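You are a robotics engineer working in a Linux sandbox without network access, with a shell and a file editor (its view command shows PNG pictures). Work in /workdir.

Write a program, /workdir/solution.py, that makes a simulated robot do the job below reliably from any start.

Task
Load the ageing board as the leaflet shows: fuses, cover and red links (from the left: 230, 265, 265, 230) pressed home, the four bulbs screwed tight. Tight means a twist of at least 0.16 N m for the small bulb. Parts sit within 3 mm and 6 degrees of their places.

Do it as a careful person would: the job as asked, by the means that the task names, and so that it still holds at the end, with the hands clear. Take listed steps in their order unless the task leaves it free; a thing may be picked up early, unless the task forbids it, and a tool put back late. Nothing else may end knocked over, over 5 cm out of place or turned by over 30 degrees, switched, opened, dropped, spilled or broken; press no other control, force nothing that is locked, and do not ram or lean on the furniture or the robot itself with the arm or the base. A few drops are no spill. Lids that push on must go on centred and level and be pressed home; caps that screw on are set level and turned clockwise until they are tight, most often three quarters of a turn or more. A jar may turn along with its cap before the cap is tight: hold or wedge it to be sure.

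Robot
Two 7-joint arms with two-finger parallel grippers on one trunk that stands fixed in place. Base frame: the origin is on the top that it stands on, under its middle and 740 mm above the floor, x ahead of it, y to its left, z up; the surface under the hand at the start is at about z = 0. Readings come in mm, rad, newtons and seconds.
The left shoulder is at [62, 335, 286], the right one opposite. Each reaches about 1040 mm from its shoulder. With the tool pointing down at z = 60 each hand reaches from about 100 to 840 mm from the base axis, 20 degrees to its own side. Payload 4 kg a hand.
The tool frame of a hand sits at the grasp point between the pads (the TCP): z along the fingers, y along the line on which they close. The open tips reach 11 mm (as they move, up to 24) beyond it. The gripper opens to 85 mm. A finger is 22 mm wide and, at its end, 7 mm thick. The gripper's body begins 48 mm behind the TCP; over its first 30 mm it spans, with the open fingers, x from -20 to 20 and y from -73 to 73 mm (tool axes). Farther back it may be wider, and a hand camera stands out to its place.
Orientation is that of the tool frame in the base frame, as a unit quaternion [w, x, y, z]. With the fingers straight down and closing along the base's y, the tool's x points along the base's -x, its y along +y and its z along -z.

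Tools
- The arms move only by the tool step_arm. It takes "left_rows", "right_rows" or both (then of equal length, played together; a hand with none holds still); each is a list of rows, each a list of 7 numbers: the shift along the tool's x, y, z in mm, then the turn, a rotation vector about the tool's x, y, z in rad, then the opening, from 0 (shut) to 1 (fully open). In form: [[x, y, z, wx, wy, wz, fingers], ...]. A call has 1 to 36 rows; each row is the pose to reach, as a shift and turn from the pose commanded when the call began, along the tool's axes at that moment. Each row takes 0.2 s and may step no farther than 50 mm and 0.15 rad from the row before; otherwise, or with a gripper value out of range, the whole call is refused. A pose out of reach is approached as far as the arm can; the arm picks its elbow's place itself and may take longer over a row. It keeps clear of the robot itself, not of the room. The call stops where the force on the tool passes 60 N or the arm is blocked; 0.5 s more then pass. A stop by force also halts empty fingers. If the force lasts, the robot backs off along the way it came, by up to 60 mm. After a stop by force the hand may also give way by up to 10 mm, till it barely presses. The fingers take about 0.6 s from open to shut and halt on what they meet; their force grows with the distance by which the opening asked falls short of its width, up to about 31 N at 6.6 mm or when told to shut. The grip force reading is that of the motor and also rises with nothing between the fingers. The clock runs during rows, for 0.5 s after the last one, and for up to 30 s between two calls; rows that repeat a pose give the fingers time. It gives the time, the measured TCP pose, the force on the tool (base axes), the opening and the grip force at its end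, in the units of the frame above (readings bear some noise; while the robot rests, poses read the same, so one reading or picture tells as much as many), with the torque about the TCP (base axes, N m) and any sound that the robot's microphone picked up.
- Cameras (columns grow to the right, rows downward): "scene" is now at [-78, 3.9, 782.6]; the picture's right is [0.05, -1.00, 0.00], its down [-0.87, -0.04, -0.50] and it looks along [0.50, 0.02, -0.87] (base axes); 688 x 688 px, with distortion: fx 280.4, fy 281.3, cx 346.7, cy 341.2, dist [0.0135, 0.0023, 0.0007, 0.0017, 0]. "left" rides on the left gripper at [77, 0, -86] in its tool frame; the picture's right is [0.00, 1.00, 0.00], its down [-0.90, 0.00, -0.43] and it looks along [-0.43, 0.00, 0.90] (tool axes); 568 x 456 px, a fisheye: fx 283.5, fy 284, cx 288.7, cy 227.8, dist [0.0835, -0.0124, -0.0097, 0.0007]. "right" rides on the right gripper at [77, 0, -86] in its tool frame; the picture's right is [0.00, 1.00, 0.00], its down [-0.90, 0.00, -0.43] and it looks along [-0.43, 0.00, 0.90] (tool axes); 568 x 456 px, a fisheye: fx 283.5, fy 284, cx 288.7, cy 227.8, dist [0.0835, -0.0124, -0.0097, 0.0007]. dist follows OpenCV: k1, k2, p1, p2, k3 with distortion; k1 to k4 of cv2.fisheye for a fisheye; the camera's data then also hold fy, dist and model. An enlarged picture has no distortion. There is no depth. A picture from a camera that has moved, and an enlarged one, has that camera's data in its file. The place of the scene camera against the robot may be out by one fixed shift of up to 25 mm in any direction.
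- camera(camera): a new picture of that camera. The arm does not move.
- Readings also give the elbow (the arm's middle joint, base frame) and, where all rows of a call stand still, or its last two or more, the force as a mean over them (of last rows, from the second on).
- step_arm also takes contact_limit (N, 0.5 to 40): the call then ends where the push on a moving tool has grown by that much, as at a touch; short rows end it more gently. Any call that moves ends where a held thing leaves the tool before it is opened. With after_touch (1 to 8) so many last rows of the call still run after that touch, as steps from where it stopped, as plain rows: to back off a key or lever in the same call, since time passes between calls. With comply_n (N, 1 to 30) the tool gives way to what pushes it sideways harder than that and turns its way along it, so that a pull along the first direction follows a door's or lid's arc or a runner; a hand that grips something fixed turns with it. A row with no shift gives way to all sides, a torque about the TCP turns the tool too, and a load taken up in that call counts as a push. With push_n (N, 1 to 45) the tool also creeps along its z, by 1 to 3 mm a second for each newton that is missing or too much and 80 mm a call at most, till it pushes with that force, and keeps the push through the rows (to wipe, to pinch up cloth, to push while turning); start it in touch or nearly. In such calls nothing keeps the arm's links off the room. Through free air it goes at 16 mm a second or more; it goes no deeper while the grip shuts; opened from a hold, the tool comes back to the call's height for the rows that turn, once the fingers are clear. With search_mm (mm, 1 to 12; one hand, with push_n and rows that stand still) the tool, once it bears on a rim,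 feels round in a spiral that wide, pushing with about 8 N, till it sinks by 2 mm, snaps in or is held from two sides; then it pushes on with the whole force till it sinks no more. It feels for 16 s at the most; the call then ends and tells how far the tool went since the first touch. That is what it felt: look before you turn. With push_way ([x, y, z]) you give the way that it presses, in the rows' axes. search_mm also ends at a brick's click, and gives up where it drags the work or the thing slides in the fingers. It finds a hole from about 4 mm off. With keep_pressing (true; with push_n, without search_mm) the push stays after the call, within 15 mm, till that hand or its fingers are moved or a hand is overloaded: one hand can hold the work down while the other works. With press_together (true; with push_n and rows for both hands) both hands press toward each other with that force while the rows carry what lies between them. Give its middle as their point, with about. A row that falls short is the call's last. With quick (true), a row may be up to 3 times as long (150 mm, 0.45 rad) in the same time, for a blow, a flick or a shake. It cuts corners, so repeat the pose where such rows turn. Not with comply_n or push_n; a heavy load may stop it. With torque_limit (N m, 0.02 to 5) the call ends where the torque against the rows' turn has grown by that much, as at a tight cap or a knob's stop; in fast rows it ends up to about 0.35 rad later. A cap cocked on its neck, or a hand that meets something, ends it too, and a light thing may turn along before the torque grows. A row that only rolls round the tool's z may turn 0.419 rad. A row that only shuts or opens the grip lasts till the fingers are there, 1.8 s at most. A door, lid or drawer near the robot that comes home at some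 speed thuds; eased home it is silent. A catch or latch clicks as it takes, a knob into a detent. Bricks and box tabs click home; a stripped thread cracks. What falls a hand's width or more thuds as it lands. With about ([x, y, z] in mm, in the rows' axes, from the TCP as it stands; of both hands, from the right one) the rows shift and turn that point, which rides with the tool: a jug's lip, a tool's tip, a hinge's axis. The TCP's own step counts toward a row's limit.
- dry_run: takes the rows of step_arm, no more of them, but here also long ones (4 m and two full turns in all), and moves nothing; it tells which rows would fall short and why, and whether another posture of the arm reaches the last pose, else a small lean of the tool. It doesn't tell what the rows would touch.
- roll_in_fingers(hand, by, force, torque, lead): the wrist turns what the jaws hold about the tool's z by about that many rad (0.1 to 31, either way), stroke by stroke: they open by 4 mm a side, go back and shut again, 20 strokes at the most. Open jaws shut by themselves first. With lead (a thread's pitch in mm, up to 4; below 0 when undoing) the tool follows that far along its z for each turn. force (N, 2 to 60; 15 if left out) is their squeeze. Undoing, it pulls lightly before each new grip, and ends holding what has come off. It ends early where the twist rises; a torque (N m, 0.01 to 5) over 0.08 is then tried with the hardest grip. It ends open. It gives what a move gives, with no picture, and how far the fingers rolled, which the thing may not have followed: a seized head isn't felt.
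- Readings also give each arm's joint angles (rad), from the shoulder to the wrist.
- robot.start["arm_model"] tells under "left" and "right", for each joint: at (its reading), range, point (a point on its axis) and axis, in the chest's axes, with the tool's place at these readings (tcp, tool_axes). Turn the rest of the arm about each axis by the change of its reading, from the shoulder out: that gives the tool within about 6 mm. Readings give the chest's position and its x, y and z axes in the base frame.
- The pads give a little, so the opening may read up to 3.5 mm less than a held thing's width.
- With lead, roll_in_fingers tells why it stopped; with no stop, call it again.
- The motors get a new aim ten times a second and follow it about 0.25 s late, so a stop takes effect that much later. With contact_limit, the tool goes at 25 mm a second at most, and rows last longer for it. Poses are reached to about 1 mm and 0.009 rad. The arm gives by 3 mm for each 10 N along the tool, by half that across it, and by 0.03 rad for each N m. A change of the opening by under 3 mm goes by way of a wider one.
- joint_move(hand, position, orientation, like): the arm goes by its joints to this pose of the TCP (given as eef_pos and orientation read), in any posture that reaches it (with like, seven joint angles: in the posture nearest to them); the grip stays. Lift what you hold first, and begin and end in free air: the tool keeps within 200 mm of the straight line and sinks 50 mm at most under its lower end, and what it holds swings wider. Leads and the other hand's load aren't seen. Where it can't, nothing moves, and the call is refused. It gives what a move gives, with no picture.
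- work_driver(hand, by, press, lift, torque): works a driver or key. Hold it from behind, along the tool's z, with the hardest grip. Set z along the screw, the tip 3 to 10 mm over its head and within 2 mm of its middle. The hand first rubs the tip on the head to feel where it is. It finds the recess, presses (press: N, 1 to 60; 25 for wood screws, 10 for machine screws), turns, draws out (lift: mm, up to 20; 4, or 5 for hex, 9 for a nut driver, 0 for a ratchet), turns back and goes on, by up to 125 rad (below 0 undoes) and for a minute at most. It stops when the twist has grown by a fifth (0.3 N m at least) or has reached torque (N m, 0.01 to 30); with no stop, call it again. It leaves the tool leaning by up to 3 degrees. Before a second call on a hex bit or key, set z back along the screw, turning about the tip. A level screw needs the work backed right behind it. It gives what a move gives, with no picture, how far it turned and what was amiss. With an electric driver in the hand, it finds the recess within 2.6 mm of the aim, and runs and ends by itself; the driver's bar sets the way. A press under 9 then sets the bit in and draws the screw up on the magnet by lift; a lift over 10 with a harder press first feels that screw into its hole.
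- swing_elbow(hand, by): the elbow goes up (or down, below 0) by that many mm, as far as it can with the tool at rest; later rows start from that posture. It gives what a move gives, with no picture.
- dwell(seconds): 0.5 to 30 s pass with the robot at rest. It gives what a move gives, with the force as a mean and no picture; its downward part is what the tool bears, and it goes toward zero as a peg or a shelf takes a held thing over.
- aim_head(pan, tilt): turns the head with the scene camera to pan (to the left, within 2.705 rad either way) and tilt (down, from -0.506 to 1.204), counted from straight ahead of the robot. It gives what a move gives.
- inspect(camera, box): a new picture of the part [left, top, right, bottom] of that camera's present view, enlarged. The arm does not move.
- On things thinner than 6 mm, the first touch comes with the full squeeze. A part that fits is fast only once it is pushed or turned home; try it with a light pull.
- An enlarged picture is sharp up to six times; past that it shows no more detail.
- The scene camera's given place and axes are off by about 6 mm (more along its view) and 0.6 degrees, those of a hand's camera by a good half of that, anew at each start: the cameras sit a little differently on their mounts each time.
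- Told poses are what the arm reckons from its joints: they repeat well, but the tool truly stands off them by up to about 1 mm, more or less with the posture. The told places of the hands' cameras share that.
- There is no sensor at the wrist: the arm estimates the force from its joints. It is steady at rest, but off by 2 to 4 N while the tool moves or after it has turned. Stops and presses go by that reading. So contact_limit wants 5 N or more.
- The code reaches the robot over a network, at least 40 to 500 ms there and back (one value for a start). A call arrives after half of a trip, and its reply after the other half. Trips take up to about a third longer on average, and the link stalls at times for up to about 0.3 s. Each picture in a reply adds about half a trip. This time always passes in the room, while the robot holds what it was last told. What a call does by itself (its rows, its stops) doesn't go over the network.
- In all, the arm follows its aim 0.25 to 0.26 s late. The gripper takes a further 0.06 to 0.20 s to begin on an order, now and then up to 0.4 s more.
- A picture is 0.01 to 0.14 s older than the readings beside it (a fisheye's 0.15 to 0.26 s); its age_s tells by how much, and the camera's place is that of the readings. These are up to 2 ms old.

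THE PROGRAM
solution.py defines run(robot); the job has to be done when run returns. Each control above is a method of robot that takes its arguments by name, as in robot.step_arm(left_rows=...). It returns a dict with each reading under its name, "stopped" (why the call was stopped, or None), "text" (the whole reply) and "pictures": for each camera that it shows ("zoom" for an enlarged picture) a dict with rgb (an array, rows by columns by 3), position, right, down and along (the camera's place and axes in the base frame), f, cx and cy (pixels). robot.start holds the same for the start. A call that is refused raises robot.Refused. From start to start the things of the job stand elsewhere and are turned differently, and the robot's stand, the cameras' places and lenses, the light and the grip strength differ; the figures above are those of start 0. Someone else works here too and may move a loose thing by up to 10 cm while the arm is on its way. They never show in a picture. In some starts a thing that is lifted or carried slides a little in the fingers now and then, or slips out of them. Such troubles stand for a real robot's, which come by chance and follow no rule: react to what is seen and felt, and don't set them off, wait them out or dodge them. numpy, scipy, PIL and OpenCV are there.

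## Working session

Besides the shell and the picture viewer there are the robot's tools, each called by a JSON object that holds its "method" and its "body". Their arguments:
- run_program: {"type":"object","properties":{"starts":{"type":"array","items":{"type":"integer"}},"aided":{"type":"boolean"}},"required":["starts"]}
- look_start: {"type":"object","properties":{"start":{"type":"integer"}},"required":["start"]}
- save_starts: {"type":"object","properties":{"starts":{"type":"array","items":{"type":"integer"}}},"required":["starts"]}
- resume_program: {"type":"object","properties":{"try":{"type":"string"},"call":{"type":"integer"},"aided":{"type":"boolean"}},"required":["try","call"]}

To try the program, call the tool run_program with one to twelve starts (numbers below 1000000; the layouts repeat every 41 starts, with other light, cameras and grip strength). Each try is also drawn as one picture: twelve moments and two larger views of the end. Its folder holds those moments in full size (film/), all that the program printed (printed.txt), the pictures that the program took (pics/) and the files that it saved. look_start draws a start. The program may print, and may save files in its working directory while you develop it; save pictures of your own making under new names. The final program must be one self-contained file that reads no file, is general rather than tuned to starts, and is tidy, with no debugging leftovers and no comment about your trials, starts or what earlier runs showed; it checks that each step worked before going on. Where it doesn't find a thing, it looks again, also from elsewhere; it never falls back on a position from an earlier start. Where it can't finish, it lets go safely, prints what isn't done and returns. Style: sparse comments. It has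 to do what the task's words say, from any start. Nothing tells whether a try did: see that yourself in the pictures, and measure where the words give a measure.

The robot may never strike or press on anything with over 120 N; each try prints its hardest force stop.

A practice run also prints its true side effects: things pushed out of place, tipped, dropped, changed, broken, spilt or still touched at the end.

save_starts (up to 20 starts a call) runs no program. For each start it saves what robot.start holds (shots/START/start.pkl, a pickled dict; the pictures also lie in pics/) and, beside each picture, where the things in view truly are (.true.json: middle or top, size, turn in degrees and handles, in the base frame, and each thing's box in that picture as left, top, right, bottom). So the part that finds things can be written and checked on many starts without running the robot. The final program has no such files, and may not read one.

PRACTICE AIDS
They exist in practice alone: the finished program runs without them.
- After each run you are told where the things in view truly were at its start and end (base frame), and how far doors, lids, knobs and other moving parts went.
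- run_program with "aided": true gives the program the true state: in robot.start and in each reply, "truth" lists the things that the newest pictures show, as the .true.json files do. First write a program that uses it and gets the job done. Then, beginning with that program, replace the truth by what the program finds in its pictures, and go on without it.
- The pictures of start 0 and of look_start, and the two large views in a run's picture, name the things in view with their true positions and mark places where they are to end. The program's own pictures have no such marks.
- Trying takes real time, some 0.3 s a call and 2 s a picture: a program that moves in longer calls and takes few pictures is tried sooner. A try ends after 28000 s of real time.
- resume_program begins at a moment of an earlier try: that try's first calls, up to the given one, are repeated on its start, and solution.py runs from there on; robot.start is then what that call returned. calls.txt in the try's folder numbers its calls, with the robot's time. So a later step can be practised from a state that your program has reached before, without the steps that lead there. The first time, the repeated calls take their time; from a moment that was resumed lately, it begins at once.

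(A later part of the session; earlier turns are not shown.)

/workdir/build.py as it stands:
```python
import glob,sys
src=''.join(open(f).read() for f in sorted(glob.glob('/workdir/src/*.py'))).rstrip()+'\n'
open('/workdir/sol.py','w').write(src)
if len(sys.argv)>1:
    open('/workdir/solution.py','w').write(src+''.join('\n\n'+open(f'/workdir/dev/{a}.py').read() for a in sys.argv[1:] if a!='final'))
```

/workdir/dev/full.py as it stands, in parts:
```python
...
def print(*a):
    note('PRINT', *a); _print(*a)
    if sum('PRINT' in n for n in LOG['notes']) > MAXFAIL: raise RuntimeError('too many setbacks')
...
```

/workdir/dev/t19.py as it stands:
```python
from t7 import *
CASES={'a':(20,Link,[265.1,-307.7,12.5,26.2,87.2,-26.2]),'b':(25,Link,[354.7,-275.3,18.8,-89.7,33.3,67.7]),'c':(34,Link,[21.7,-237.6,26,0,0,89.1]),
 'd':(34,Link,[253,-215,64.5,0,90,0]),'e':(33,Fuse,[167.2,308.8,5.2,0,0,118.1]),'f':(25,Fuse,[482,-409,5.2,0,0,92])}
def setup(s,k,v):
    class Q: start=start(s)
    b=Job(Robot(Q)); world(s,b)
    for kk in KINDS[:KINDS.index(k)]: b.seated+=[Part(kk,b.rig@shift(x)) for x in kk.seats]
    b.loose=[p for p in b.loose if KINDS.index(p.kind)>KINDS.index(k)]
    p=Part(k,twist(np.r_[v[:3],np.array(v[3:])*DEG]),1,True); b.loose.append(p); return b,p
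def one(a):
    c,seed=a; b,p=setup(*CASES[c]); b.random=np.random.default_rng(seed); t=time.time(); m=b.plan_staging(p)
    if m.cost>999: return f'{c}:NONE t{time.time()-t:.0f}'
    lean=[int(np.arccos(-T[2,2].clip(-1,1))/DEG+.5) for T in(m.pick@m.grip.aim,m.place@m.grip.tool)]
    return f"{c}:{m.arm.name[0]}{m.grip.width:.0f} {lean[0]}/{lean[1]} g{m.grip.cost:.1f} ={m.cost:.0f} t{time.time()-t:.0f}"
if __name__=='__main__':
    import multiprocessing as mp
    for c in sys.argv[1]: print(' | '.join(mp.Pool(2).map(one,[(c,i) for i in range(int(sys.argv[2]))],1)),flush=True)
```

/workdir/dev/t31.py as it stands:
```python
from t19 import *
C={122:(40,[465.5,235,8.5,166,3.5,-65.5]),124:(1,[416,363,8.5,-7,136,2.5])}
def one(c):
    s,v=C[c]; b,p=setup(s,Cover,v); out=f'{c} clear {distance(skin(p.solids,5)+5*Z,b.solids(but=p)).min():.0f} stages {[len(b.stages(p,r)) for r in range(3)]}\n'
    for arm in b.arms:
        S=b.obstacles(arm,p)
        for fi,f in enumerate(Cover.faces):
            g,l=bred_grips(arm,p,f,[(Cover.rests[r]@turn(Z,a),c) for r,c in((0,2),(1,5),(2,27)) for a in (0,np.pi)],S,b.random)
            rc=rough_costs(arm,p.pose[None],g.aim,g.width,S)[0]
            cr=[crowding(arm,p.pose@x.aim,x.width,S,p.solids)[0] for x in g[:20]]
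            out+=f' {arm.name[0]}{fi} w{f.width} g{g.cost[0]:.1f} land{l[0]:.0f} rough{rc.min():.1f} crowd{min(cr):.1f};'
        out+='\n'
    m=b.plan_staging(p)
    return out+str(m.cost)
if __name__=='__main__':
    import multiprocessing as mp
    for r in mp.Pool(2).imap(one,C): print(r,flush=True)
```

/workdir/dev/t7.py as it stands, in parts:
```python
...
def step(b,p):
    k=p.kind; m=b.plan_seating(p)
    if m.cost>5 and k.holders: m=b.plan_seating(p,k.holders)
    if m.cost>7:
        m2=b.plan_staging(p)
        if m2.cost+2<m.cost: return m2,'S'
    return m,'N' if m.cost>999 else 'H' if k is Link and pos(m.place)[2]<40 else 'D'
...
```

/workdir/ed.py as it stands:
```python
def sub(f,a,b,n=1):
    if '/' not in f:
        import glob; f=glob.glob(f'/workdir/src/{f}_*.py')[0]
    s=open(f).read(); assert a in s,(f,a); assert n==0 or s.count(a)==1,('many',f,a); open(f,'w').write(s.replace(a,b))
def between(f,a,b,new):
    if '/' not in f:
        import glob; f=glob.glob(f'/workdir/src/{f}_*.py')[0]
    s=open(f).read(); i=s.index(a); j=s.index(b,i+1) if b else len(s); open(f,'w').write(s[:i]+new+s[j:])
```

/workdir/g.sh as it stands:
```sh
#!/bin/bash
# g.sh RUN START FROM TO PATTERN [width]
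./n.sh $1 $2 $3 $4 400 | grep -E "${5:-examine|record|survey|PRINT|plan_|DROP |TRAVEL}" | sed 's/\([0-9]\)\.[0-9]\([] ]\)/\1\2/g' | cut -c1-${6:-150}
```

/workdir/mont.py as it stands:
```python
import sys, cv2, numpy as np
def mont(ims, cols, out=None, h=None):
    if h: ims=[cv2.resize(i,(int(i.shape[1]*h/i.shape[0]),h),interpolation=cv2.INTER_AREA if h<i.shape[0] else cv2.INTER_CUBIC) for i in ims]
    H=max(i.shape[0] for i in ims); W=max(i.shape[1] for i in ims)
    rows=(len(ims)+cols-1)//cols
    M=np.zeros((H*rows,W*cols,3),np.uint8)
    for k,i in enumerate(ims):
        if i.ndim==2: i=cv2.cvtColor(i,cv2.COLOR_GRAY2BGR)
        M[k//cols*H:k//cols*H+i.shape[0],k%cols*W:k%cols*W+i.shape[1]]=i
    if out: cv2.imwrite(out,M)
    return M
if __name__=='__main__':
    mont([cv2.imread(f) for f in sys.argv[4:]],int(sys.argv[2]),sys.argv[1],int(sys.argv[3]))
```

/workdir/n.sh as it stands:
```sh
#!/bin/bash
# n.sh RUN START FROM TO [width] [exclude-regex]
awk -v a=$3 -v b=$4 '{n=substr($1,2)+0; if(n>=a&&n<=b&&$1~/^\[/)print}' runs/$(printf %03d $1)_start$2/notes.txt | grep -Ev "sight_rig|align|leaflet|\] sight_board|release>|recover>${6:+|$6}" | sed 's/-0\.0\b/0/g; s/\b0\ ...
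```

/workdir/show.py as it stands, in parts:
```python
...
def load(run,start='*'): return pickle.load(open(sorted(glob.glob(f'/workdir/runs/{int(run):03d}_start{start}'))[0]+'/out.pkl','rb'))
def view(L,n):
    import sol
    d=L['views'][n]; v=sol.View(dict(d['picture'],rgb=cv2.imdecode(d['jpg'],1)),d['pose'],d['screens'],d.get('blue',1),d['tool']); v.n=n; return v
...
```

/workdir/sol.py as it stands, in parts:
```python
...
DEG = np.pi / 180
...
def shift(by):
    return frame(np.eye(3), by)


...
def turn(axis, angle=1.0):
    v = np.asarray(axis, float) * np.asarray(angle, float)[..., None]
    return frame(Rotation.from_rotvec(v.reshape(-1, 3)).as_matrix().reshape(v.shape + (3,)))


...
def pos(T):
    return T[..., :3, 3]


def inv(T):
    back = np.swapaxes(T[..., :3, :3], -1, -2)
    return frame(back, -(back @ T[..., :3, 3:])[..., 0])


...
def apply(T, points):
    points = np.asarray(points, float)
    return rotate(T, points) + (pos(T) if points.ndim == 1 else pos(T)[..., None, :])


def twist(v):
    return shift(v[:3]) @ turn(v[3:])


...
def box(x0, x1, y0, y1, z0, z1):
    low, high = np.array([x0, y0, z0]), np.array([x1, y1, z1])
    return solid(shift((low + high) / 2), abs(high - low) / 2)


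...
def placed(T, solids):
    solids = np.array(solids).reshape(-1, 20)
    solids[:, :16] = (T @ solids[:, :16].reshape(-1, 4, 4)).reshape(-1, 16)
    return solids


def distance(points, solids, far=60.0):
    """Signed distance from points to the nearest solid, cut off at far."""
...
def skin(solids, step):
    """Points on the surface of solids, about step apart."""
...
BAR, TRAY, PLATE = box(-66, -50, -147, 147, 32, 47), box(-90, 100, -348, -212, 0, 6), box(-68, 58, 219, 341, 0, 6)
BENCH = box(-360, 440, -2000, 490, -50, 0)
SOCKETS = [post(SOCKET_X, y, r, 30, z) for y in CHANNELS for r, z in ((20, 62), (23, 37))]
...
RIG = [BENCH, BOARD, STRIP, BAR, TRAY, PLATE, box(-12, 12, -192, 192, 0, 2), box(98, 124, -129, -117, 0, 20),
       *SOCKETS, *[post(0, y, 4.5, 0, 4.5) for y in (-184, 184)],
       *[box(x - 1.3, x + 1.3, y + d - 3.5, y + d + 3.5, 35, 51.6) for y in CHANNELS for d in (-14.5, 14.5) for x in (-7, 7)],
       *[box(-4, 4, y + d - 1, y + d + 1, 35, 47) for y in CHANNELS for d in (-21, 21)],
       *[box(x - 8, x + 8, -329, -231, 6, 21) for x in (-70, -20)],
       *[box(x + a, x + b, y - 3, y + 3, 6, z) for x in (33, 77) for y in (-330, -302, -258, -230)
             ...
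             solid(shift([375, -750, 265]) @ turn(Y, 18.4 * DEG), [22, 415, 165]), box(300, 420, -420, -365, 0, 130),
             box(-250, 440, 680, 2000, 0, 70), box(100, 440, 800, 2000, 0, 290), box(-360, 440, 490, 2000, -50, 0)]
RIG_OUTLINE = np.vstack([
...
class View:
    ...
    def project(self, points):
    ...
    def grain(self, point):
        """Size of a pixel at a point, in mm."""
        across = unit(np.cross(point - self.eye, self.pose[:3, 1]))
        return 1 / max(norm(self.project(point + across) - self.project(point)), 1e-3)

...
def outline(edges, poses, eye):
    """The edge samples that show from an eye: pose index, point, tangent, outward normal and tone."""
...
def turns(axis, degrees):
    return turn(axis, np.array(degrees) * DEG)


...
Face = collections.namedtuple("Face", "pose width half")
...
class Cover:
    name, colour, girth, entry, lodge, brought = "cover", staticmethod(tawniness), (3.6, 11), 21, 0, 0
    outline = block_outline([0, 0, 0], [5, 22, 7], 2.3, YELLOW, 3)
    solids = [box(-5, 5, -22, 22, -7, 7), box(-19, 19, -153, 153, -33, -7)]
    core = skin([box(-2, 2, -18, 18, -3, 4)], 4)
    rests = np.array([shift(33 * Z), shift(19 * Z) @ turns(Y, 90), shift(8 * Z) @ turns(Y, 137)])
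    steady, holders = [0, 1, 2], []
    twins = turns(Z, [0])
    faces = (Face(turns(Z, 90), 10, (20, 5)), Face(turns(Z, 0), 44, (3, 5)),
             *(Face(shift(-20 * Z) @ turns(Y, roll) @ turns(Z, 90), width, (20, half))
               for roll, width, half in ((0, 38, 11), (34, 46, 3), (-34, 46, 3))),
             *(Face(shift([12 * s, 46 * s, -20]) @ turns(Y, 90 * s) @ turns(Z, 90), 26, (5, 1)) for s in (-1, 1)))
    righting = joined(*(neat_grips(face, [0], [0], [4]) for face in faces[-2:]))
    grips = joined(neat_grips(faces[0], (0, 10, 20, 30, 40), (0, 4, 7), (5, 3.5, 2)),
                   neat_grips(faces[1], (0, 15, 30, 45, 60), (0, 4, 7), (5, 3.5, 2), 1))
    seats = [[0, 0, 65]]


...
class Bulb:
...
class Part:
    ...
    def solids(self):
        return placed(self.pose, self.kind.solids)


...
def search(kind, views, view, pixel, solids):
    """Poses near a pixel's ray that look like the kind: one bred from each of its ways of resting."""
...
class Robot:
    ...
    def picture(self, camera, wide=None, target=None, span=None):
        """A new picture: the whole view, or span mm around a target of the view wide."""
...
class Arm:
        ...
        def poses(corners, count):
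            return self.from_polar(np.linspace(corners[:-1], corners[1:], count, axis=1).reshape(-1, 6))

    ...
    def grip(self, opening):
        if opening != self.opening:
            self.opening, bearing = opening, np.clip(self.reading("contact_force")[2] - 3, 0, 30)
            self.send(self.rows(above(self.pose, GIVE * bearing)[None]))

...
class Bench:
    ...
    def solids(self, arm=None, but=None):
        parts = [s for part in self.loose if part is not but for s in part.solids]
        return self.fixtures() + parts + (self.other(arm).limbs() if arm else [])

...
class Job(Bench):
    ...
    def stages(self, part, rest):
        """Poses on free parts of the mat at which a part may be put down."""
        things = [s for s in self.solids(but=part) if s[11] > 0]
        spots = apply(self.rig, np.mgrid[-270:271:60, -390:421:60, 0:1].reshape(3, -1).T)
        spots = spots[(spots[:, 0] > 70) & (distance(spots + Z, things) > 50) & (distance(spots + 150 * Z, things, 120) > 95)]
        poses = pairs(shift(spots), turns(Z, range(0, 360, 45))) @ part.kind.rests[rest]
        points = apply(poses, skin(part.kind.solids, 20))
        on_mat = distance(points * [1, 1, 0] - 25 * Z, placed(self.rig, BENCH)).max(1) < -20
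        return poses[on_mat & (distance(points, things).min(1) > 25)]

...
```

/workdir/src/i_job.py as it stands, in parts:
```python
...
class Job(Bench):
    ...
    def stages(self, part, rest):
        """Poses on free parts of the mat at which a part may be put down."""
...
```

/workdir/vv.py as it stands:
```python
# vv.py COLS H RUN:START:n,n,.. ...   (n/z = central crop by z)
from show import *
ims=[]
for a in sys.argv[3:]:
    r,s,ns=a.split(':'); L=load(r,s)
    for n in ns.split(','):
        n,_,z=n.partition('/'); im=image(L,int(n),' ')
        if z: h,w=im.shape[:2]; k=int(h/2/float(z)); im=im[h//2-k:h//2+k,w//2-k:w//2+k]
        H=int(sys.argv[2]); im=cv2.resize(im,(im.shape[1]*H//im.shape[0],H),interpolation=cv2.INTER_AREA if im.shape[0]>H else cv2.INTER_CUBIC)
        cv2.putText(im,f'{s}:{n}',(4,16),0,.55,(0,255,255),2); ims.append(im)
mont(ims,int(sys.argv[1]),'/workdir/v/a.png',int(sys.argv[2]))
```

View /workdir/v/a.png

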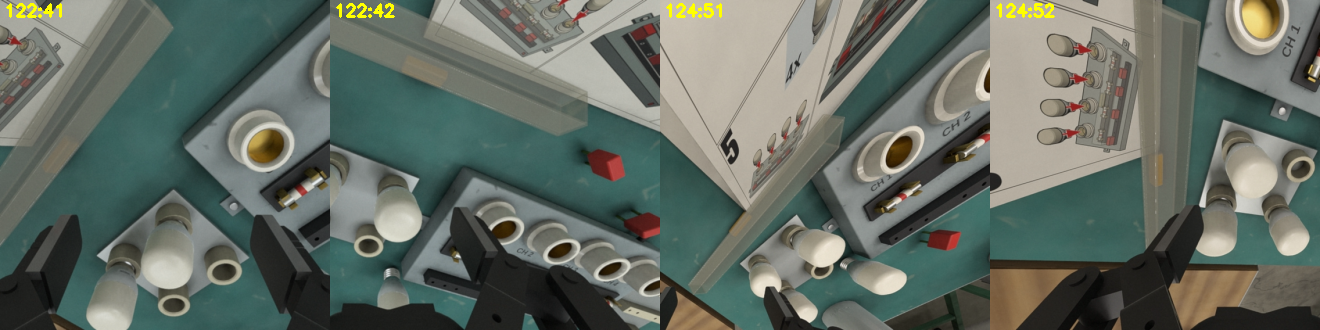

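```bash
cd /workdir && cat > e_tmp.py <<'E'
from ed import *
sub('e',"width, (20, half))","width, (120, half))")
sub('e',"*(Face(shift([12 * s, 46 * s, -20]) @ turns(Y, 90 * s) @ turns(Z, 90), 26, (5, 1)) for s in (-1, 1)))","*(Face(shift([12 * s, y, -20]) @ turns(Y, 90 * s) @ turns(Z, 90), 26, (5, 1)) for s in (-1, 1) for y in (-46, 46)))")
sub('b',"BENCH = box(-360, 440, -2000, 490, -50, 0)","BENCH = box(-360, 440, -2000, 2000, -50, 0)")
sub('b',", box(-360, 440, 490, 2000, -50, 0)]","]")
sub('i',"-390:421:60","-390:451:60")
E
python3 e_tmp.py; python3 build.py; grep -n "BENCH" src/*.py | cut -c1-150; python3 dev/t31.py
```

```text
src/b_models.py:74:BENCH = box(-360, 440, -2000, 2000, -50, 0)
src/b_models.py:77:RIG = [BENCH, BOARD, STRIP, BAR, TRAY, PLATE, box(-12, 12, -192, 192, 0, 2), box(98, 124, -129, -117, 0, 20),
src/i_job.py:18:        on_mat = distance(points * [1, 1, 0] - 25 * Z, placed(self.rig, BENCH)).max(1) < -20
122 clear -2 stages [34, 34, 28]
 l0 w10 g4.3 land40 roughinf crowdinf; l1 w44 g4.4 land6 rough1.3 crowdinf; l2 w38 g4.1 land28 rough1.8 crowd0.6; l3 w46 g3.6 land27 rough0.6 crowd0.0; l4 w46 g2.7 land36 roughinf crowdinf; l5 w26 g4.7 land6 rough1.6 crowdinf; l6 w26 g3.2 land6 roughinf crowdinf; l7 w26 g3.0 land5 roughinf crowdinf; l8 w26 g5.6 land6 roughinf crowdinf;
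 r0 w10 g4.9 land41 roughinf crowdinf; r1 w44 g4.7 land6 rough0.5 crowdinf; r2 w38 g10.8 land28 roughinf crowdinf; r3 w46 g8.2 land28 rough1.6 crowdinf; r4 w46 g8.2 land28 roughinf crowdinf; r5 w26 g1.9 land5 roughinf crowdinf; r6 w26 g2.7 land5 rough4.0 crowd2.0; r7 w26 g3.5 land5 rough1.5 crowdinf; r8 w26 g2.0 land5 roughinf crowdinf;
37.999387083198656
124 clear -4 stages [42, 40, 37]
 l0 w10 g5.2 land39 roughinf crowdinf; l1 w44 g3.9 land6 roughinf crowdinf; l2 w38 g4.0 land28 rough1.9 crowd0.0; l3 w46 g3.9 land28 rough1.1 crowdinf; l4 w46 g7.0 land28 roughinf crowdinf; l5 w26 g2.9 land6 roughinf crowdinf; l6 w26 g1.0 land5 rough1.5 crowdinf; l7 w26 g2.6 land8 roughinf crowdinf; l8 w26 g2.7 land5 roughinf crowdinf;
 r0 w10 g5.8 land42 roughinf crowdinf; r1 w44 g6.0 land6 roughinf crowdinf; r2 w38 g9.1 land28 roughinf crowdinf; r3 w46 g5.1 land27 roughinf crowdinf; r4 w46 g3.4 land29 roughinf crowdinf; r5 w26 g3.5 land6 roughinf crowdinf; r6 w26 g1.0 land5 roughinf crowdinf; r7 w26 g3.8 land8 roughinf crowdinf; r8 w26 g2.1 land5 roughinf crowdinf;
42.84039992238615
```

```bash
cd /workdir && sed -i 's/-390:451:60/-400:401:50/' src/i_job.py && python3 build.py && cat > dev/t32.py <<'E'
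from t19 import *
def one(s):
    b,p=setup(s,Cover,[0]*6); n=[len(b.stages(p,r)) for r in range(3)]; rng=np.random.default_rng(s)
    for _ in range(3000):
        p.pose=b.rig@shift([rng.uniform(-150,220),rng.uniform(0,520),0])@turn(Z,rng.uniform(0,6.3))@Cover.rests[2]
        if distance(skin(p.solids,6)+4*Z,b.solids(but=p)).min()>0: break
    out=f'{s} {n} {pos(inv(b.rig)@p.pose)[:2].round()}'; t=time.time()
    for n in range(5):
        m,d=step(b,p)
        if m.cost>999: return out+' NONE'
        out+=f" | {d}{m.arm.name[0]}{m.grip.width:.0f} g{m.grip.cost:.0f} ={m.cost:.0f}"; p.pose=m.place
        if d=='D': break
    return out+f' t{time.time()-t:.0f}'
if __name__=='__main__':
    import multiprocessing as mp
    for r in mp.Pool(2).imap(one,list(map(int,sys.argv[1:])) or range(0,41,2)): print(r,flush=True)
E
nproc; python3 dev/t32.py > v/t32.txt 2>&1; cat v/t32.txt
```

```text
2
0 [8, 5, 5] [-76. 490.] | Sl26 g1 =25 | Sl26 g1 =21 | Sl26 g1 =25 | Sl26 g1 =32 | Sl26 g1 =27 t81
2 [34, 35, 33] [ 84. 503.] | Sl26 g1 =26 | Sl44 g2 =8 | Dr44 g2 =5 t66
4 [12, 12, 6] [-13. 504.] | Sl26 g1 =12 | Dl44 g2 =8 t38
6 [16, 16, 9] [-11. 513.] | Sl26 g1 =12 | Dl44 g2 =6 t21
8 [42, 39, 33] [-29. 513.] | Sl26 g1 =9 | Dr44 g2 =5 t30
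10 [28, 33, 28] [204. 429.] | Sl26 g1 =9 | Dl44 g2 =8 t54
12 [42, 41, 37] [-57. 492.] | Sl26 g1 =8 | Dr44 g2 =6 t25
14 [36, 45, 32] [132. 372.] | Sl26 g1 =9 | Dl44 g1 =8 t31
16 [46, 48, 38] [174. 444.] | Sl46 g1 =37 | Sl46 g1 =37 | Sl26 g1 =21 | Dl44 g2 =7 t61
18 [34, 29, 23] [-119.  504.] | Sl26 g1 =12 | Dl44 g2 =8 t60
20 [4, 3, 1] [-113.  513.] | Sl38 g2 =40 | Sl46 g1 =40 | Sl46 g1 =40 | Sl46 g1 =40 | Sl46 g1 =40 t43
22 [36, 32, 25] [165. 435.] | Sl46 g1 =38 | Sl26 g1 =10 | Dl44 g2 =8 t111
24 [50, 51, 48] [154. 370.] | Sl26 g1 =9 | Dl44 g2 =6 t24
26 [14, 15, 9] [114. 423.] | Sl26 g6 =31 | Sl26 g1 =8 | Dl44 g2 =8 t87
28 [46, 46, 43] [174. 494.] | Sl26 g1 =11 | Dr44 g2 =6 t33
30 [10, 12, 7] [ 38. 459.] | Sl26 g1 =10 | Dl44 g2 =8 t42
32 [10, 17, 10] [151. 500.] | Sl26 g1 =10 | Dl44 g2 =8 t45
34 [22, 24, 19] [176. 468.] | Sl26 g2 =14 | Dr44 g1 =6 t27
36 [40, 30, 31] [ 48. 455.] | Sl46 g2 =38 | Sl26 g1 =23 | Sl26 g1 =10 | Dl44 g2 =6 t83
38 [50, 46, 41] [ 85. 485.] | Sl26 g1 =27 | Sl44 g2 =11 | Dl44 g1 =3 t57
40 [12, 15, 10] [-128.  359.] | Sl38 g5 =44 | Sl26 g1 =8 | Dr44 g2 =7 t42
```

```bash
cd /workdir && for a in "115 fingers.met" "115 does.not.go.in" "120 does.not.screw" "119 cover:.the.grip" "126 fingers.met"; do set -- $a; echo == $a; ./n.sh 21 $1 0 2000 150 | grep -v "sight_board" | grep -B6 -E "$2" | sed 's/\([0-9]\)\.[0-9]\([] ]\)/\1\2/g'; done
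```

```text
== 115 fingers.met
[66 v22] examine> fuse[366 128 6 0 0 -124] 0.88
[71 v24] record link[427 150 26 0 0 162] 0.89S; fuse[363 127 11 0 0 61] 0.82S; fuse[365 201 11 0 0 71] 0.75S
[71 v24] plan_seating left cost 3 g0 w38 open 42 lean 0,0 to [294. 510. 57.]
[71 v24] pick> fuse[363 127 11 0 0 61] 0.82
[74 v25] fit approach [0 0 0. ] 6 [0.81]
[77 v25] ease short 3 at [362 124 34] F [0 -1 8]
[77 v25] PRINT fuse: the fingers met something
[78 v25] ease short 2 at [361. 124 72] F [0 -0 -0]
[78 v25] plan_seating left cost 2 g0 w38 open 42 lean 7,0 to [294. 510. 57.]
[78 v25] pick> fuse[365 201 11 0 0 71] 0.75
[80 v26] fit approach [-0 1. 0. ] 3 [1.]
[82 v26] ease short 3 at [365 199 34] F [2 -1 9]
[82 v26] PRINT fuse: the fingers met something
== 115 does.not.go.in
[424 v102] ease short 2 at [356 507 149] F [1 -0 -1]
[426 v103] fit sight_hold [-0 1 0. ] 0 [0.64]
[426 v103] fit sight_hold [ 1. 0. -0] 1 [0.81]
[426 v103] sight_hold [3 0 8 -180 0 0] gap 43 mount [ 76.43 0.92 -86.85]
[430 v103] ease short 11 at [356 509 128. ] F [0 0 -0]
[431 v103] ease short 0 at [357. 509 147] F [-0 3 1]
[431 v103] PRINT bulb: it does not go in
== 120 does.not.screw
[382 v90] sight_hold [-1 0 14 0 -120 0] gap 43 mount [ 76 -1.12 -87. ]
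[384 v90] ease short 0 at [363 479 116] F [-0 1 0]
[386 v90] ease short 0 at [380 451 134] F [0 0 -1]
[386 v90] screw> 
[391 v91] ease short 0 at [356 491 116] F [1 -0 2]
[394 v91] ease short 0 at [356 491. 164] F [-1 0 -1]
[394 v91] PRINT bulb: it does not screw in
--
[410 v95] sight_hold [0 0 15 -155 0 90] gap 46 mount [ 76 -0.16 -87. ]
[412 v95] ease short 0 at [350 500 117] F [-0 0 0]
[414 v95] ease short 0 at [334 528 135] F [1 -0 -1]
[414 v95] screw> 
[419 v96] ease short 0 at [356. 489 116] F [-0 0 0]
[422 v96] ease short 0 at [356 489 165] F [-1 1 -0]
[422 v96] PRINT bulb: it does not screw in
== 119 cover:.the.grip
[160 v48] examine> cover[196 784 33 0 0 82] 1.00
[165 v50] record cover[197 784 33 0 0 83] 0.96S
[165 v50] plan_seating left cost 1 g1 w44 open 60 lean 15,15 to [295. 370. 65.]
[165 v50] pick> cover[197 784 33 0 0 83] 0.96
[168 v51] fit approach [-0 -0 0. ] 0 [1.]
[171 v51] ease short 1 at [196. 788 48] F [0 0 0]
[174 v51] PRINT cover: the grip is not right
== 126 fingers.met
[19 v11] examine> fuse[365 -207 5 0 0 103] 0.91
[24 v13] record link[456 -210 26 0 0 -152] 0.97S; fuse[360 -208 5 0 0 -76] 0.81S
[24 v13] plan_seating left cost 4 g0 w38 open 42 lean 0,0 to [293. 90. 57.]
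[24 v13] pick> fuse[360 -208 5 0 0 -76] 0.81
[36 v17] fit approach [ 1 -0 0. ] 1 [0.81]
[39 v17] ease short 28 at [ 371 -215 51] F [-0 -0 2]
[39 v17] PRINT fuse: the fingers met something
```

```bash
cd /workdir && python3 show.py 21:119 c 171 174 | sed 's/q \[[^]]*\] ez [0-9]*//' | cut -c1-170; python3 show.py 21:120 c 391 394 | sed 's/q \[[^]]*\] ez [0-9]*//' | cut -c1-420; python3 show.py 21:120 c 420 421 | sed 's/q \[[^]]*\] ez [0-9]*//' | cut -c1-420; ./g.sh 21 120 360 460 "record|pick gap|sight_hold \[.*gap|PRINT|screw|plan" 170; echo; ./g.sh 21 115 395 470 "record|pick gap|sight_hold|PRINT|screw|plan|short [1-9][0-9]|short [4-9]" 150
```

```text
171 l 377.7 3 {'contact_limit': 15} [196.0, 788.1, 48.7]  F [0, 1, 0] g 60.1 
172 l 378.9 3  [197.7, 788.1, 48.9]  F [0, 0, -1] g 60.1 
173 l 380.3 1  [198.1, 789.3, 52.4]  F [1, -1, 5] g 0.0 
174 l 381.8 1  [197.6, 787.9, 50.1]  F [0, -1, 0] g 60.4 
391 l 1064.8 3 {'contact_limit': 15} [356.2, 491.5, 116.6]  F [2, -1, 2] g 61.2 
392 l 1067.6 roll_in_fingers {'by': 25, 'force': 20, 'torque': 0.45, 'lead': 3.6} [356.2, 491.4, 116.8]  F [2, -1, 2] g 0.0 {'stopped': 'the jaws are shut, and hold nothing'}
393 l 1069.9 roll_in_fingers {'by': 25, 'force': 20, 'torque': 0.45, 'lead': 3.6} [356.2, 491.4, 116.8]  F [1, 0, 2] g 0.0 {'stopped': 'the jaws are shut, and hold nothing'}
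394 l 1072.6 4 {'contact_limit': 30} [356.4, 491.0, 164.9]  F [-1, 0, -2] g 0.0 
420 l 1132.6 roll_in_fingers {'by': 25, 'force': 20, 'torque': 0.45, 'lead': 3.6} [356.5, 489.7, 116.9]  F [0, 0, 1] g 0.0 {'stopped': 'the jaws are shut, and hold nothing'}
421 l 1134.9 roll_in_fingers {'by': 25, 'force': 20, 'torque': 0.45, 'lead': 3.6} [356.5, 489.7, 116.9]  F [0, 0, 1] g 0.0 {'stopped': 'the jaws are shut, and hold nothing'}
[360 v87] record bulb[428 614 25 -106 -9 -134] 0.90S; bulb[472 547 22 -95 -47 -95] 0.95S
[360 v87] plan_seating False
[360 v87] plan_staging left cost 5 g1 w26 open 42 lean 0,0 to [567. 700. 22.]
[368 v88] pick gap 26 bulb[472 548 22 -95 -47 -95] 0.95 hold [44 0 20 0 90 0]
[372 v88] plan_seating left cost 5 g0 w45 open 61 lean 32,60 to [358. 491. 108.]
[379 v89] pick gap 44 bulb[428 615 25 -26 72 -16] 0.90 hold [-0 0 14 0 -120 0]
[382 v90] sight_hold [-1 0 14 0 -120 0] gap 43 mount [ 76 -1.12 -87. ]
[386 v90] screw> 
[394 v91] PRINT bulb: it does not screw in
[400 v93] record bulb[305 575 39 -35 -57 -56] 0.84S
[400 v93] plan_seating left cost 3 g0 w45 open 61 lean 4,60 to [358. 491. 108.]
[407 v94] pick gap 46 bulb[306 573 39 -35 -57 -56] 0.84 hold [-0 0 15 155 0 -90]
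[410 v95] sight_hold [0 0 15 -155 0 90] gap 46 mount [ 76 -0.16 -87. ]
[414 v95] screw> 
[422 v96] PRINT bulb: it does not screw in
[428 v98] record bulb[420 382 22 -18 -88 -18] 0.94S
[428 v98] plan_seating left cost 5 g1 w45 open 55 lean 41,60 to [358. 491. 108.]
[436 v99] pick gap 44 bulb[420 382 22 -40 -80 5] 0.94 hold [0 0 19 155 0 -90]
[438 v100] sight_hold [0 0 19 -155 0 90] gap 44 mount [ 76 0.22 -87. ]
[442 v100] screw> 
[455 v104] record bulb[563 699 22 -33 -85 -33] 0.96S
[455 v104] plan_seating left cost 3 g0 w45 open 61 lean 30,60 to [358. 251. 108.]

[397 v97] screw> 
[405 v99] plan_seating left cost 0 g0 w45 open 61 lean 0,0 to [356. 511. 108.]
[412 v100] pick gap 43 bulb[331 790 67 0 0 90] 0.94 hold [-0 0 8 180 0 0]
[414 v101] fit sight_hold [ 0 1 -0. ] 0 [0.59]
[414 v101] fit sight_hold [ 0 -0 -0] 1 [0.74]
[414 v101] sight_hold [1 0 8 -180 0 0] gap 43 mount [ 76.43 -0.38 -86.85]
[417 v101] ease short 10 at [356 510 127] F [0 3 -0]
[420 v102] fit sight_hold [-0 1 -0. ] 0 [0.65]
[420 v102] fit sight_hold [ 0 0 -0] 1 [0.77]
[420 v102] sight_hold [2 0 8 -180 0 0] gap 43 mount [ 76.43 0.28 -86.85]
[423 v102] ease short 10 at [356 509 128] F [-0 3 0]
[426 v103] fit sight_hold [-0 1 0. ] 0 [0.64]
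[426 v103] fit sight_hold [ 1. 0. -0] 1 [0.81]
[426 v103] sight_hold [3 0 8 -180 0 0] gap 43 mount [ 76.43 0.92 -86.85]
[430 v103] ease short 11 at [356 509 128. ] F [0 0 -0]
[431 v103] PRINT bulb: it does not go in
[440 v105] record bulb[335 783 66 8 -5 112] 0.91S
[440 v105] plan_seating left cost 0 g0 w45 open 61 lean 8,0 to [356. 511. 108.]
[447 v106] pick gap 43 bulb[334 783 66 -3 11 -173] 0.91 hold [0 0 8 0 -180 0]
[449 v107] fit sight_hold [ 1 -0 0. ] 0 [0.72]
[449 v107] fit sight_hold [ 1 0 -0] 2 [0]
[449 v107] sight_hold [0 0 8 0 -180 0] gap 43 mount [ 76.43 -0.65 -86.85]
[453 v107] screw> 
[466 v111] record bulb[112 826 61 0 0 178] 0.88S; bulb[123 721 61 0 0 129] 0.93S
[466 v111] plan_seating left cost 0 g0 w45 open 61 lean 0,0 to [356. 431. 108.]
```

```bash
cd /workdir && (python3 show.py 21:120 c 383 389; python3 show.py 21:120 c 411 417;  python3 show.py 21:120 c 439 445) | sed 's/ ez [0-9]*//' | cut -c1-200; python3 vv.py 4 330 21:120:90,91,95,96 21:115:101,103,107 21:119:51
```

```text
383 l 1050.2 3  [363.7, 479.1, 135.1] q [0.2, 0.8, 0.0, 1.9, 0.7, 1.4, 0.4] F [0, 1, 3] g 43.5 
384 l 1051.7 3 {'contact_limit': 8} [363.9, 479.1, 116.3] q [0.2, 0.9, 0.0, 1.9, 0.7, 1.3, 0.3] F [0, 1, 0] g 43.5 
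385 l 1053.0 1  [364.3, 478.7, 116.1] q [0.2, 0.9, 0.0, 1.9, 0.7, 1.3, 0.3] F [0, 0, 0] g 56.4 
386 l 1055.2 3 {'contact_limit': 30} [380.2, 451.6, 134.3] q [0.2, 0.9, 0.0, 1.8, 0.7, 1.4, 0.4] F [0, 0, -1] g 56.4 
387 l 1056.4 1  [380.2, 451.8, 134.2] q [0.2, 0.9, 0.0, 1.8, 0.7, 1.4, 0.4] F [0, 0, -1] g 61.2 
388 l 1060.3 15  [357.8, 491.4, 152.5] q [-0.5, 0.3, -0.1, 2.1, 0.0, 0.8, 0.7] F [2, -1, -1] g 61.2 
389 inspect {'camera': 'left', 'box': [106, 73, 474, 441]}
411 l 1115.0 3  [350.4, 502.0, 136.1] q [-1.0, 0.8, 0.3, 1.9, -0.9, 1.5, -0.2] F [-1, -1, -1] g 46.3 
412 l 1116.5 3 {'contact_limit': 8} [350.1, 500.9, 117.1] q [-1.0, 0.9, 0.3, 1.9, -0.9, 1.5, -0.2] F [-1, 0, 0] g 46.3 
413 l 1117.8 1  [350.1, 500.9, 117.4] q [-1.0, 0.9, 0.3, 1.9, -0.9, 1.5, -0.2] F [-1, 1, 0] g 58.4 {'heard': 'thud'}
414 l 1119.9 3 {'contact_limit': 30} [334.9, 528.3, 135.8] q [-1.0, 0.8, 0.3, 1.9, -0.8, 1.5, -0.2] F [1, -1, -1] g 58.4 
415 l 1121.4 1  [335.1, 528.1, 135.7] q [-1.0, 0.8, 0.3, 1.9, -0.8, 1.5, -0.2] F [1, -1, -1] g 61.2 
416 l 1125.2 15  [357.9, 490.5, 152.2] q [-0.2, 0.3, 0.4, 2.1, -0.2, 0.8, -0.6] F [3, 0, -1] g 61.2 
417 inspect {'camera': 'left', 'box': [101, 75, 467, 441]}
439 l 1180.6 3  [345.5, 502.0, 138.5] q [-1.0, 0.8, 0.4, 2.1, -1.0, 1.4, -0.1] F [-3, 1, -1] g 44.0 
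440 l 1182.1 3 {'contact_limit': 8} [344.6, 502.7, 119.3] q [-1.1, 0.8, 0.4, 2.1, -1.0, 1.4, -0.1] F [0, -2, -1] g 44.4 
441 l 1183.3 1  [344.7, 502.8, 119.4] q [-1.1, 0.8, 0.4, 2.1, -1.0, 1.4, -0.1] F [1, -2, 0] g 56.0 
442 l 1185.5 3 {'contact_limit': 30} [322.6, 524.4, 137.3] q [-1.1, 0.8, 0.4, 2.1, -1.0, 1.5, -0.1] F [0, -1, -1] g 56.0 
443 l 1186.7 1  [322.5, 524.5, 137.3] q [-1.1, 0.8, 0.4, 2.1, -1.0, 1.5, -0.1] F [0, -1, 0] g 60.8 
444 l 1191.0 17  [358.5, 491.5, 152.9] q [-0.1, 0.3, 0.5, 2.1, -0.2, 0.8, -0.8] F [1, 0, 0] g 60.8 
445 inspect {'camera': 'left', 'box': [98, 73, 464, 439]}
```

View /workdir/v/a.png

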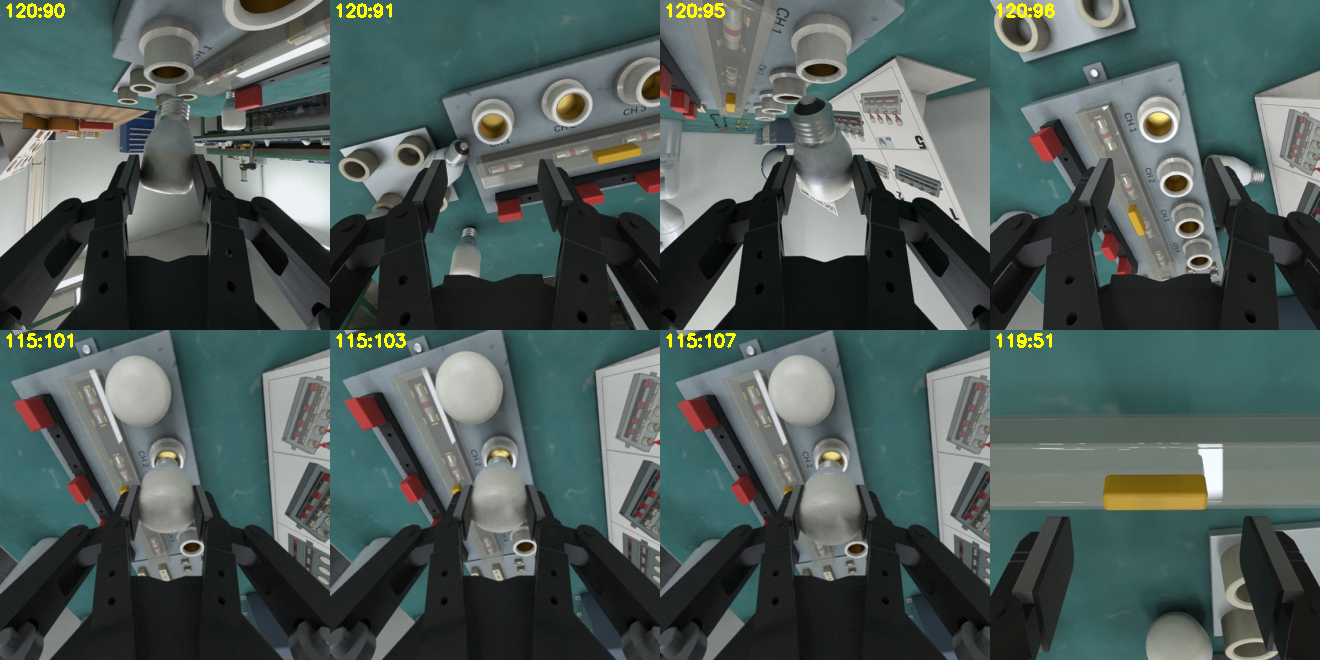

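```bash
cd /workdir && grep -l "sight_hold" dev/*.py; sed -n 1,30p show.py | cut -c1-220; grep -hE "v(90|95|100)\].*fit sight_hold" runs/021_start120/notes.txt; for f in runs/01[6-9]*/notes.txt runs/02*/notes.txt; do grep -A6 "pick gap.*bulb" $f | grep "fit sight_hold" | sed 's/.*\[\(.*\)\]$/\1/' | paste - - ; done | python3 -c "
import sys,numpy as np
a=np.array([[float(x) for x in l.split()] for l in sys.stdin if len(l.split())==2]); print(len(a)); print(np.percentile(a,[1,3,10,25,50,75,90],axis=0).round(2).T)"; grep -h "PRINT bulb" runs/01[6-9]*/notes.txt runs/02*/notes.txt | sed 's/.*PRINT//' | sort | uniq -c
```

```text
dev/full.py
import sys,pickle,glob,cv2,numpy as np
from mont import mont
np.set_printoptions(suppress=True,precision=2,linewidth=220)
def load(run,start='*'): return pickle.load(open(sorted(glob.glob(f'/workdir/runs/{int(run):03d}_start{start}'))[0]+'/out.pkl','rb'))
def view(L,n):
    import sol
    d=L['views'][n]; v=sol.View(dict(d['picture'],rgb=cv2.imdecode(d['jpg'],1)),d['pose'],d['screens'],d.get('blue',1),d['tool']); v.n=n; return v
def image(L,n,label=None):
    im=cv2.imdecode(L['views'][n]['jpg'],1)[:,:,::-1].copy(); cv2.putText(im,label or str(n),(5,24),0,.8,(0,255,255),2); return im
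def calls(L,a=0,b=9999):
    for i,c in list(enumerate(L['calls'],1))[max(a-1,0):b]:
        r=c['r']; k=c['args']
        if 'time_s' not in r: print(i,c['name'],k); continue
        h='left' if 'left_rows' in k or k.get('hand')=='left' else 'right'
        ex={a:b for a,b in r.items() if not a.startswith(('left_','right_','chest','head ','left joints','right joints')) and a not in('truth','time_s') and b}
        print(i,h[0],r['time_s'],k.get(h+'_rows',[c['name']])[0],{a:b for a,b in k.items() if 'rows' not in a and a not in('hand','push_way')} or '',r[h+'_eef_pos'],'q',np.round(r[h+'_joint angles'],1).tolist(),'ez',roun
if __name__=='__main__':
    L=load(*sys.argv[1].split(':'))
    if sys.argv[2]=='c': calls(L,*map(int,sys.argv[3:]))
    else: mont([image(L,int(n)) for n in sys.argv[4:]],int(sys.argv[2]),'/workdir/v/a.png',int(sys.argv[3]))
[382 v90]   fit sight_hold [-0.9 -0.4  0.1] 0.0 [0.53]
[382 v90]   fit sight_hold [ 0.7  0.  -0.6] 0.2 [0.65]
[410 v95]   fit sight_hold [-1.  -0.1 -0.7] 0.0 [0.56]
[410 v95]   fit sight_hold [-0.8 -0.1 -0.7] 2.0 [0.76]
[438 v100]   fit sight_hold [-0.4 -0.1 -0.4] 0.0 [0.9]
[438 v100]   fit sight_hold [ 0.4 -0.6  0.9] 2.7 [0.97]
218
[[0.59 0.65 0.75 0.8  0.84 0.88 0.92]
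 [0.65 0.7  0.76 0.82 0.88 0.91 0.95]]
     21  bulb: DROPPED
      1  bulb: it does not go in
      2  bulb: it does not screw in
     10  bulb: it is not where it was
      2  bulb: it slipped out of the fingers
      3  bulb: none is found
      1  bulb: the fingers met something
      2  bulb: the grip is not right
      7  bulb: there is no clear way
```

```bash
cd /workdir && cat > dev/t33a.py <<'E'
import sys,re,glob,pickle; sys.path.insert(0,'/workdir')
from show import *; from sol import *
out=[]
for f in sorted(glob.glob('runs/01[6-9]*/notes.txt')+glob.glob('runs/02*/notes.txt')):
    run,s=re.search(r'(\d+)_start(\d+)',f).groups(); L=None; hold=None; rig=None
    for l in open(f):
        if ' align ' in l: rig=eval(l.split('align ')[1])[0]
        if 'pick gap' in l: kind=re.search(r'gap \S+ (\w+)',l).group(1); hold=eval(l.split('hold ')[1]); first=True
        if re.search(r'\] sight_hold',l) and hold:
            n=int(re.search(r'v(\d+)\]',l).group(1)); L=L or load(run,s)
            if kind=='bulb' and first: out.append(dict(id=f'{int(run)}:{s}:{n}',view=L['views'][n],hold=hold,rig=rig,gap=float(re.search(r'gap (\S+)',l).group(1))))
            first=False
pickle.dump(out,open('v/holds.pkl','wb')); print(len(out))
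E
python3 dev/t33a.py; cat > dev/t33.py <<'E'
import sys,re,glob,pickle; sys.path.insert(0,'/workdir')
from show import *; from sol import *
H=pickle.load(open('v/holds.pkl','rb'))
def T6(v): return twist(np.r_[v[:3],np.array(v[3:])*DEG])
def get(h):
    v=view(dict(views=[h['view']]),0); return v,v.tool@T6(h['hold']),list(placed(T6(h['rig']),RIG))
def draw(v,poses,size=440):
    im=v.picture['rgb'][:,:,::-1].copy(); c=v.project(apply(poses[0],-15*Z)); r=int(62/v.grain(pos(poses[0]))); k=size/2/r
    im=cv2.warpAffine(im,np.array([[k,0,size/2-k*c[0]],[0,k,size/2-k*c[1]]]),(size,size),flags=cv2.INTER_CUBIC)
    for T,col in zip(poses,[(0,0,255),(0,255,0),(255,0,0)]):
        for p in v.project(outline(Bulb.outline,T[None],v.eye)[1]): cv2.circle(im,tuple(((p-c)*k+size/2).round().astype(int).tolist()),2,col,-1)
    return im
if __name__=='__main__':
    ims=[]
    for h in H:
        if h['id'] in sys.argv[1:]:
            v,g,S=get(h); ims.append(draw(v,[g])); cv2.putText(ims[-1],h['id'],(4,20),0,.6,(0,255,255),2)
    mont(ims,3,'v/a.png',440)
E
python3 dev/t33.py 21:120:90 21:120:95 21:120:100 21:115:101 21:115:107 21:120:106
```

```text
218
```

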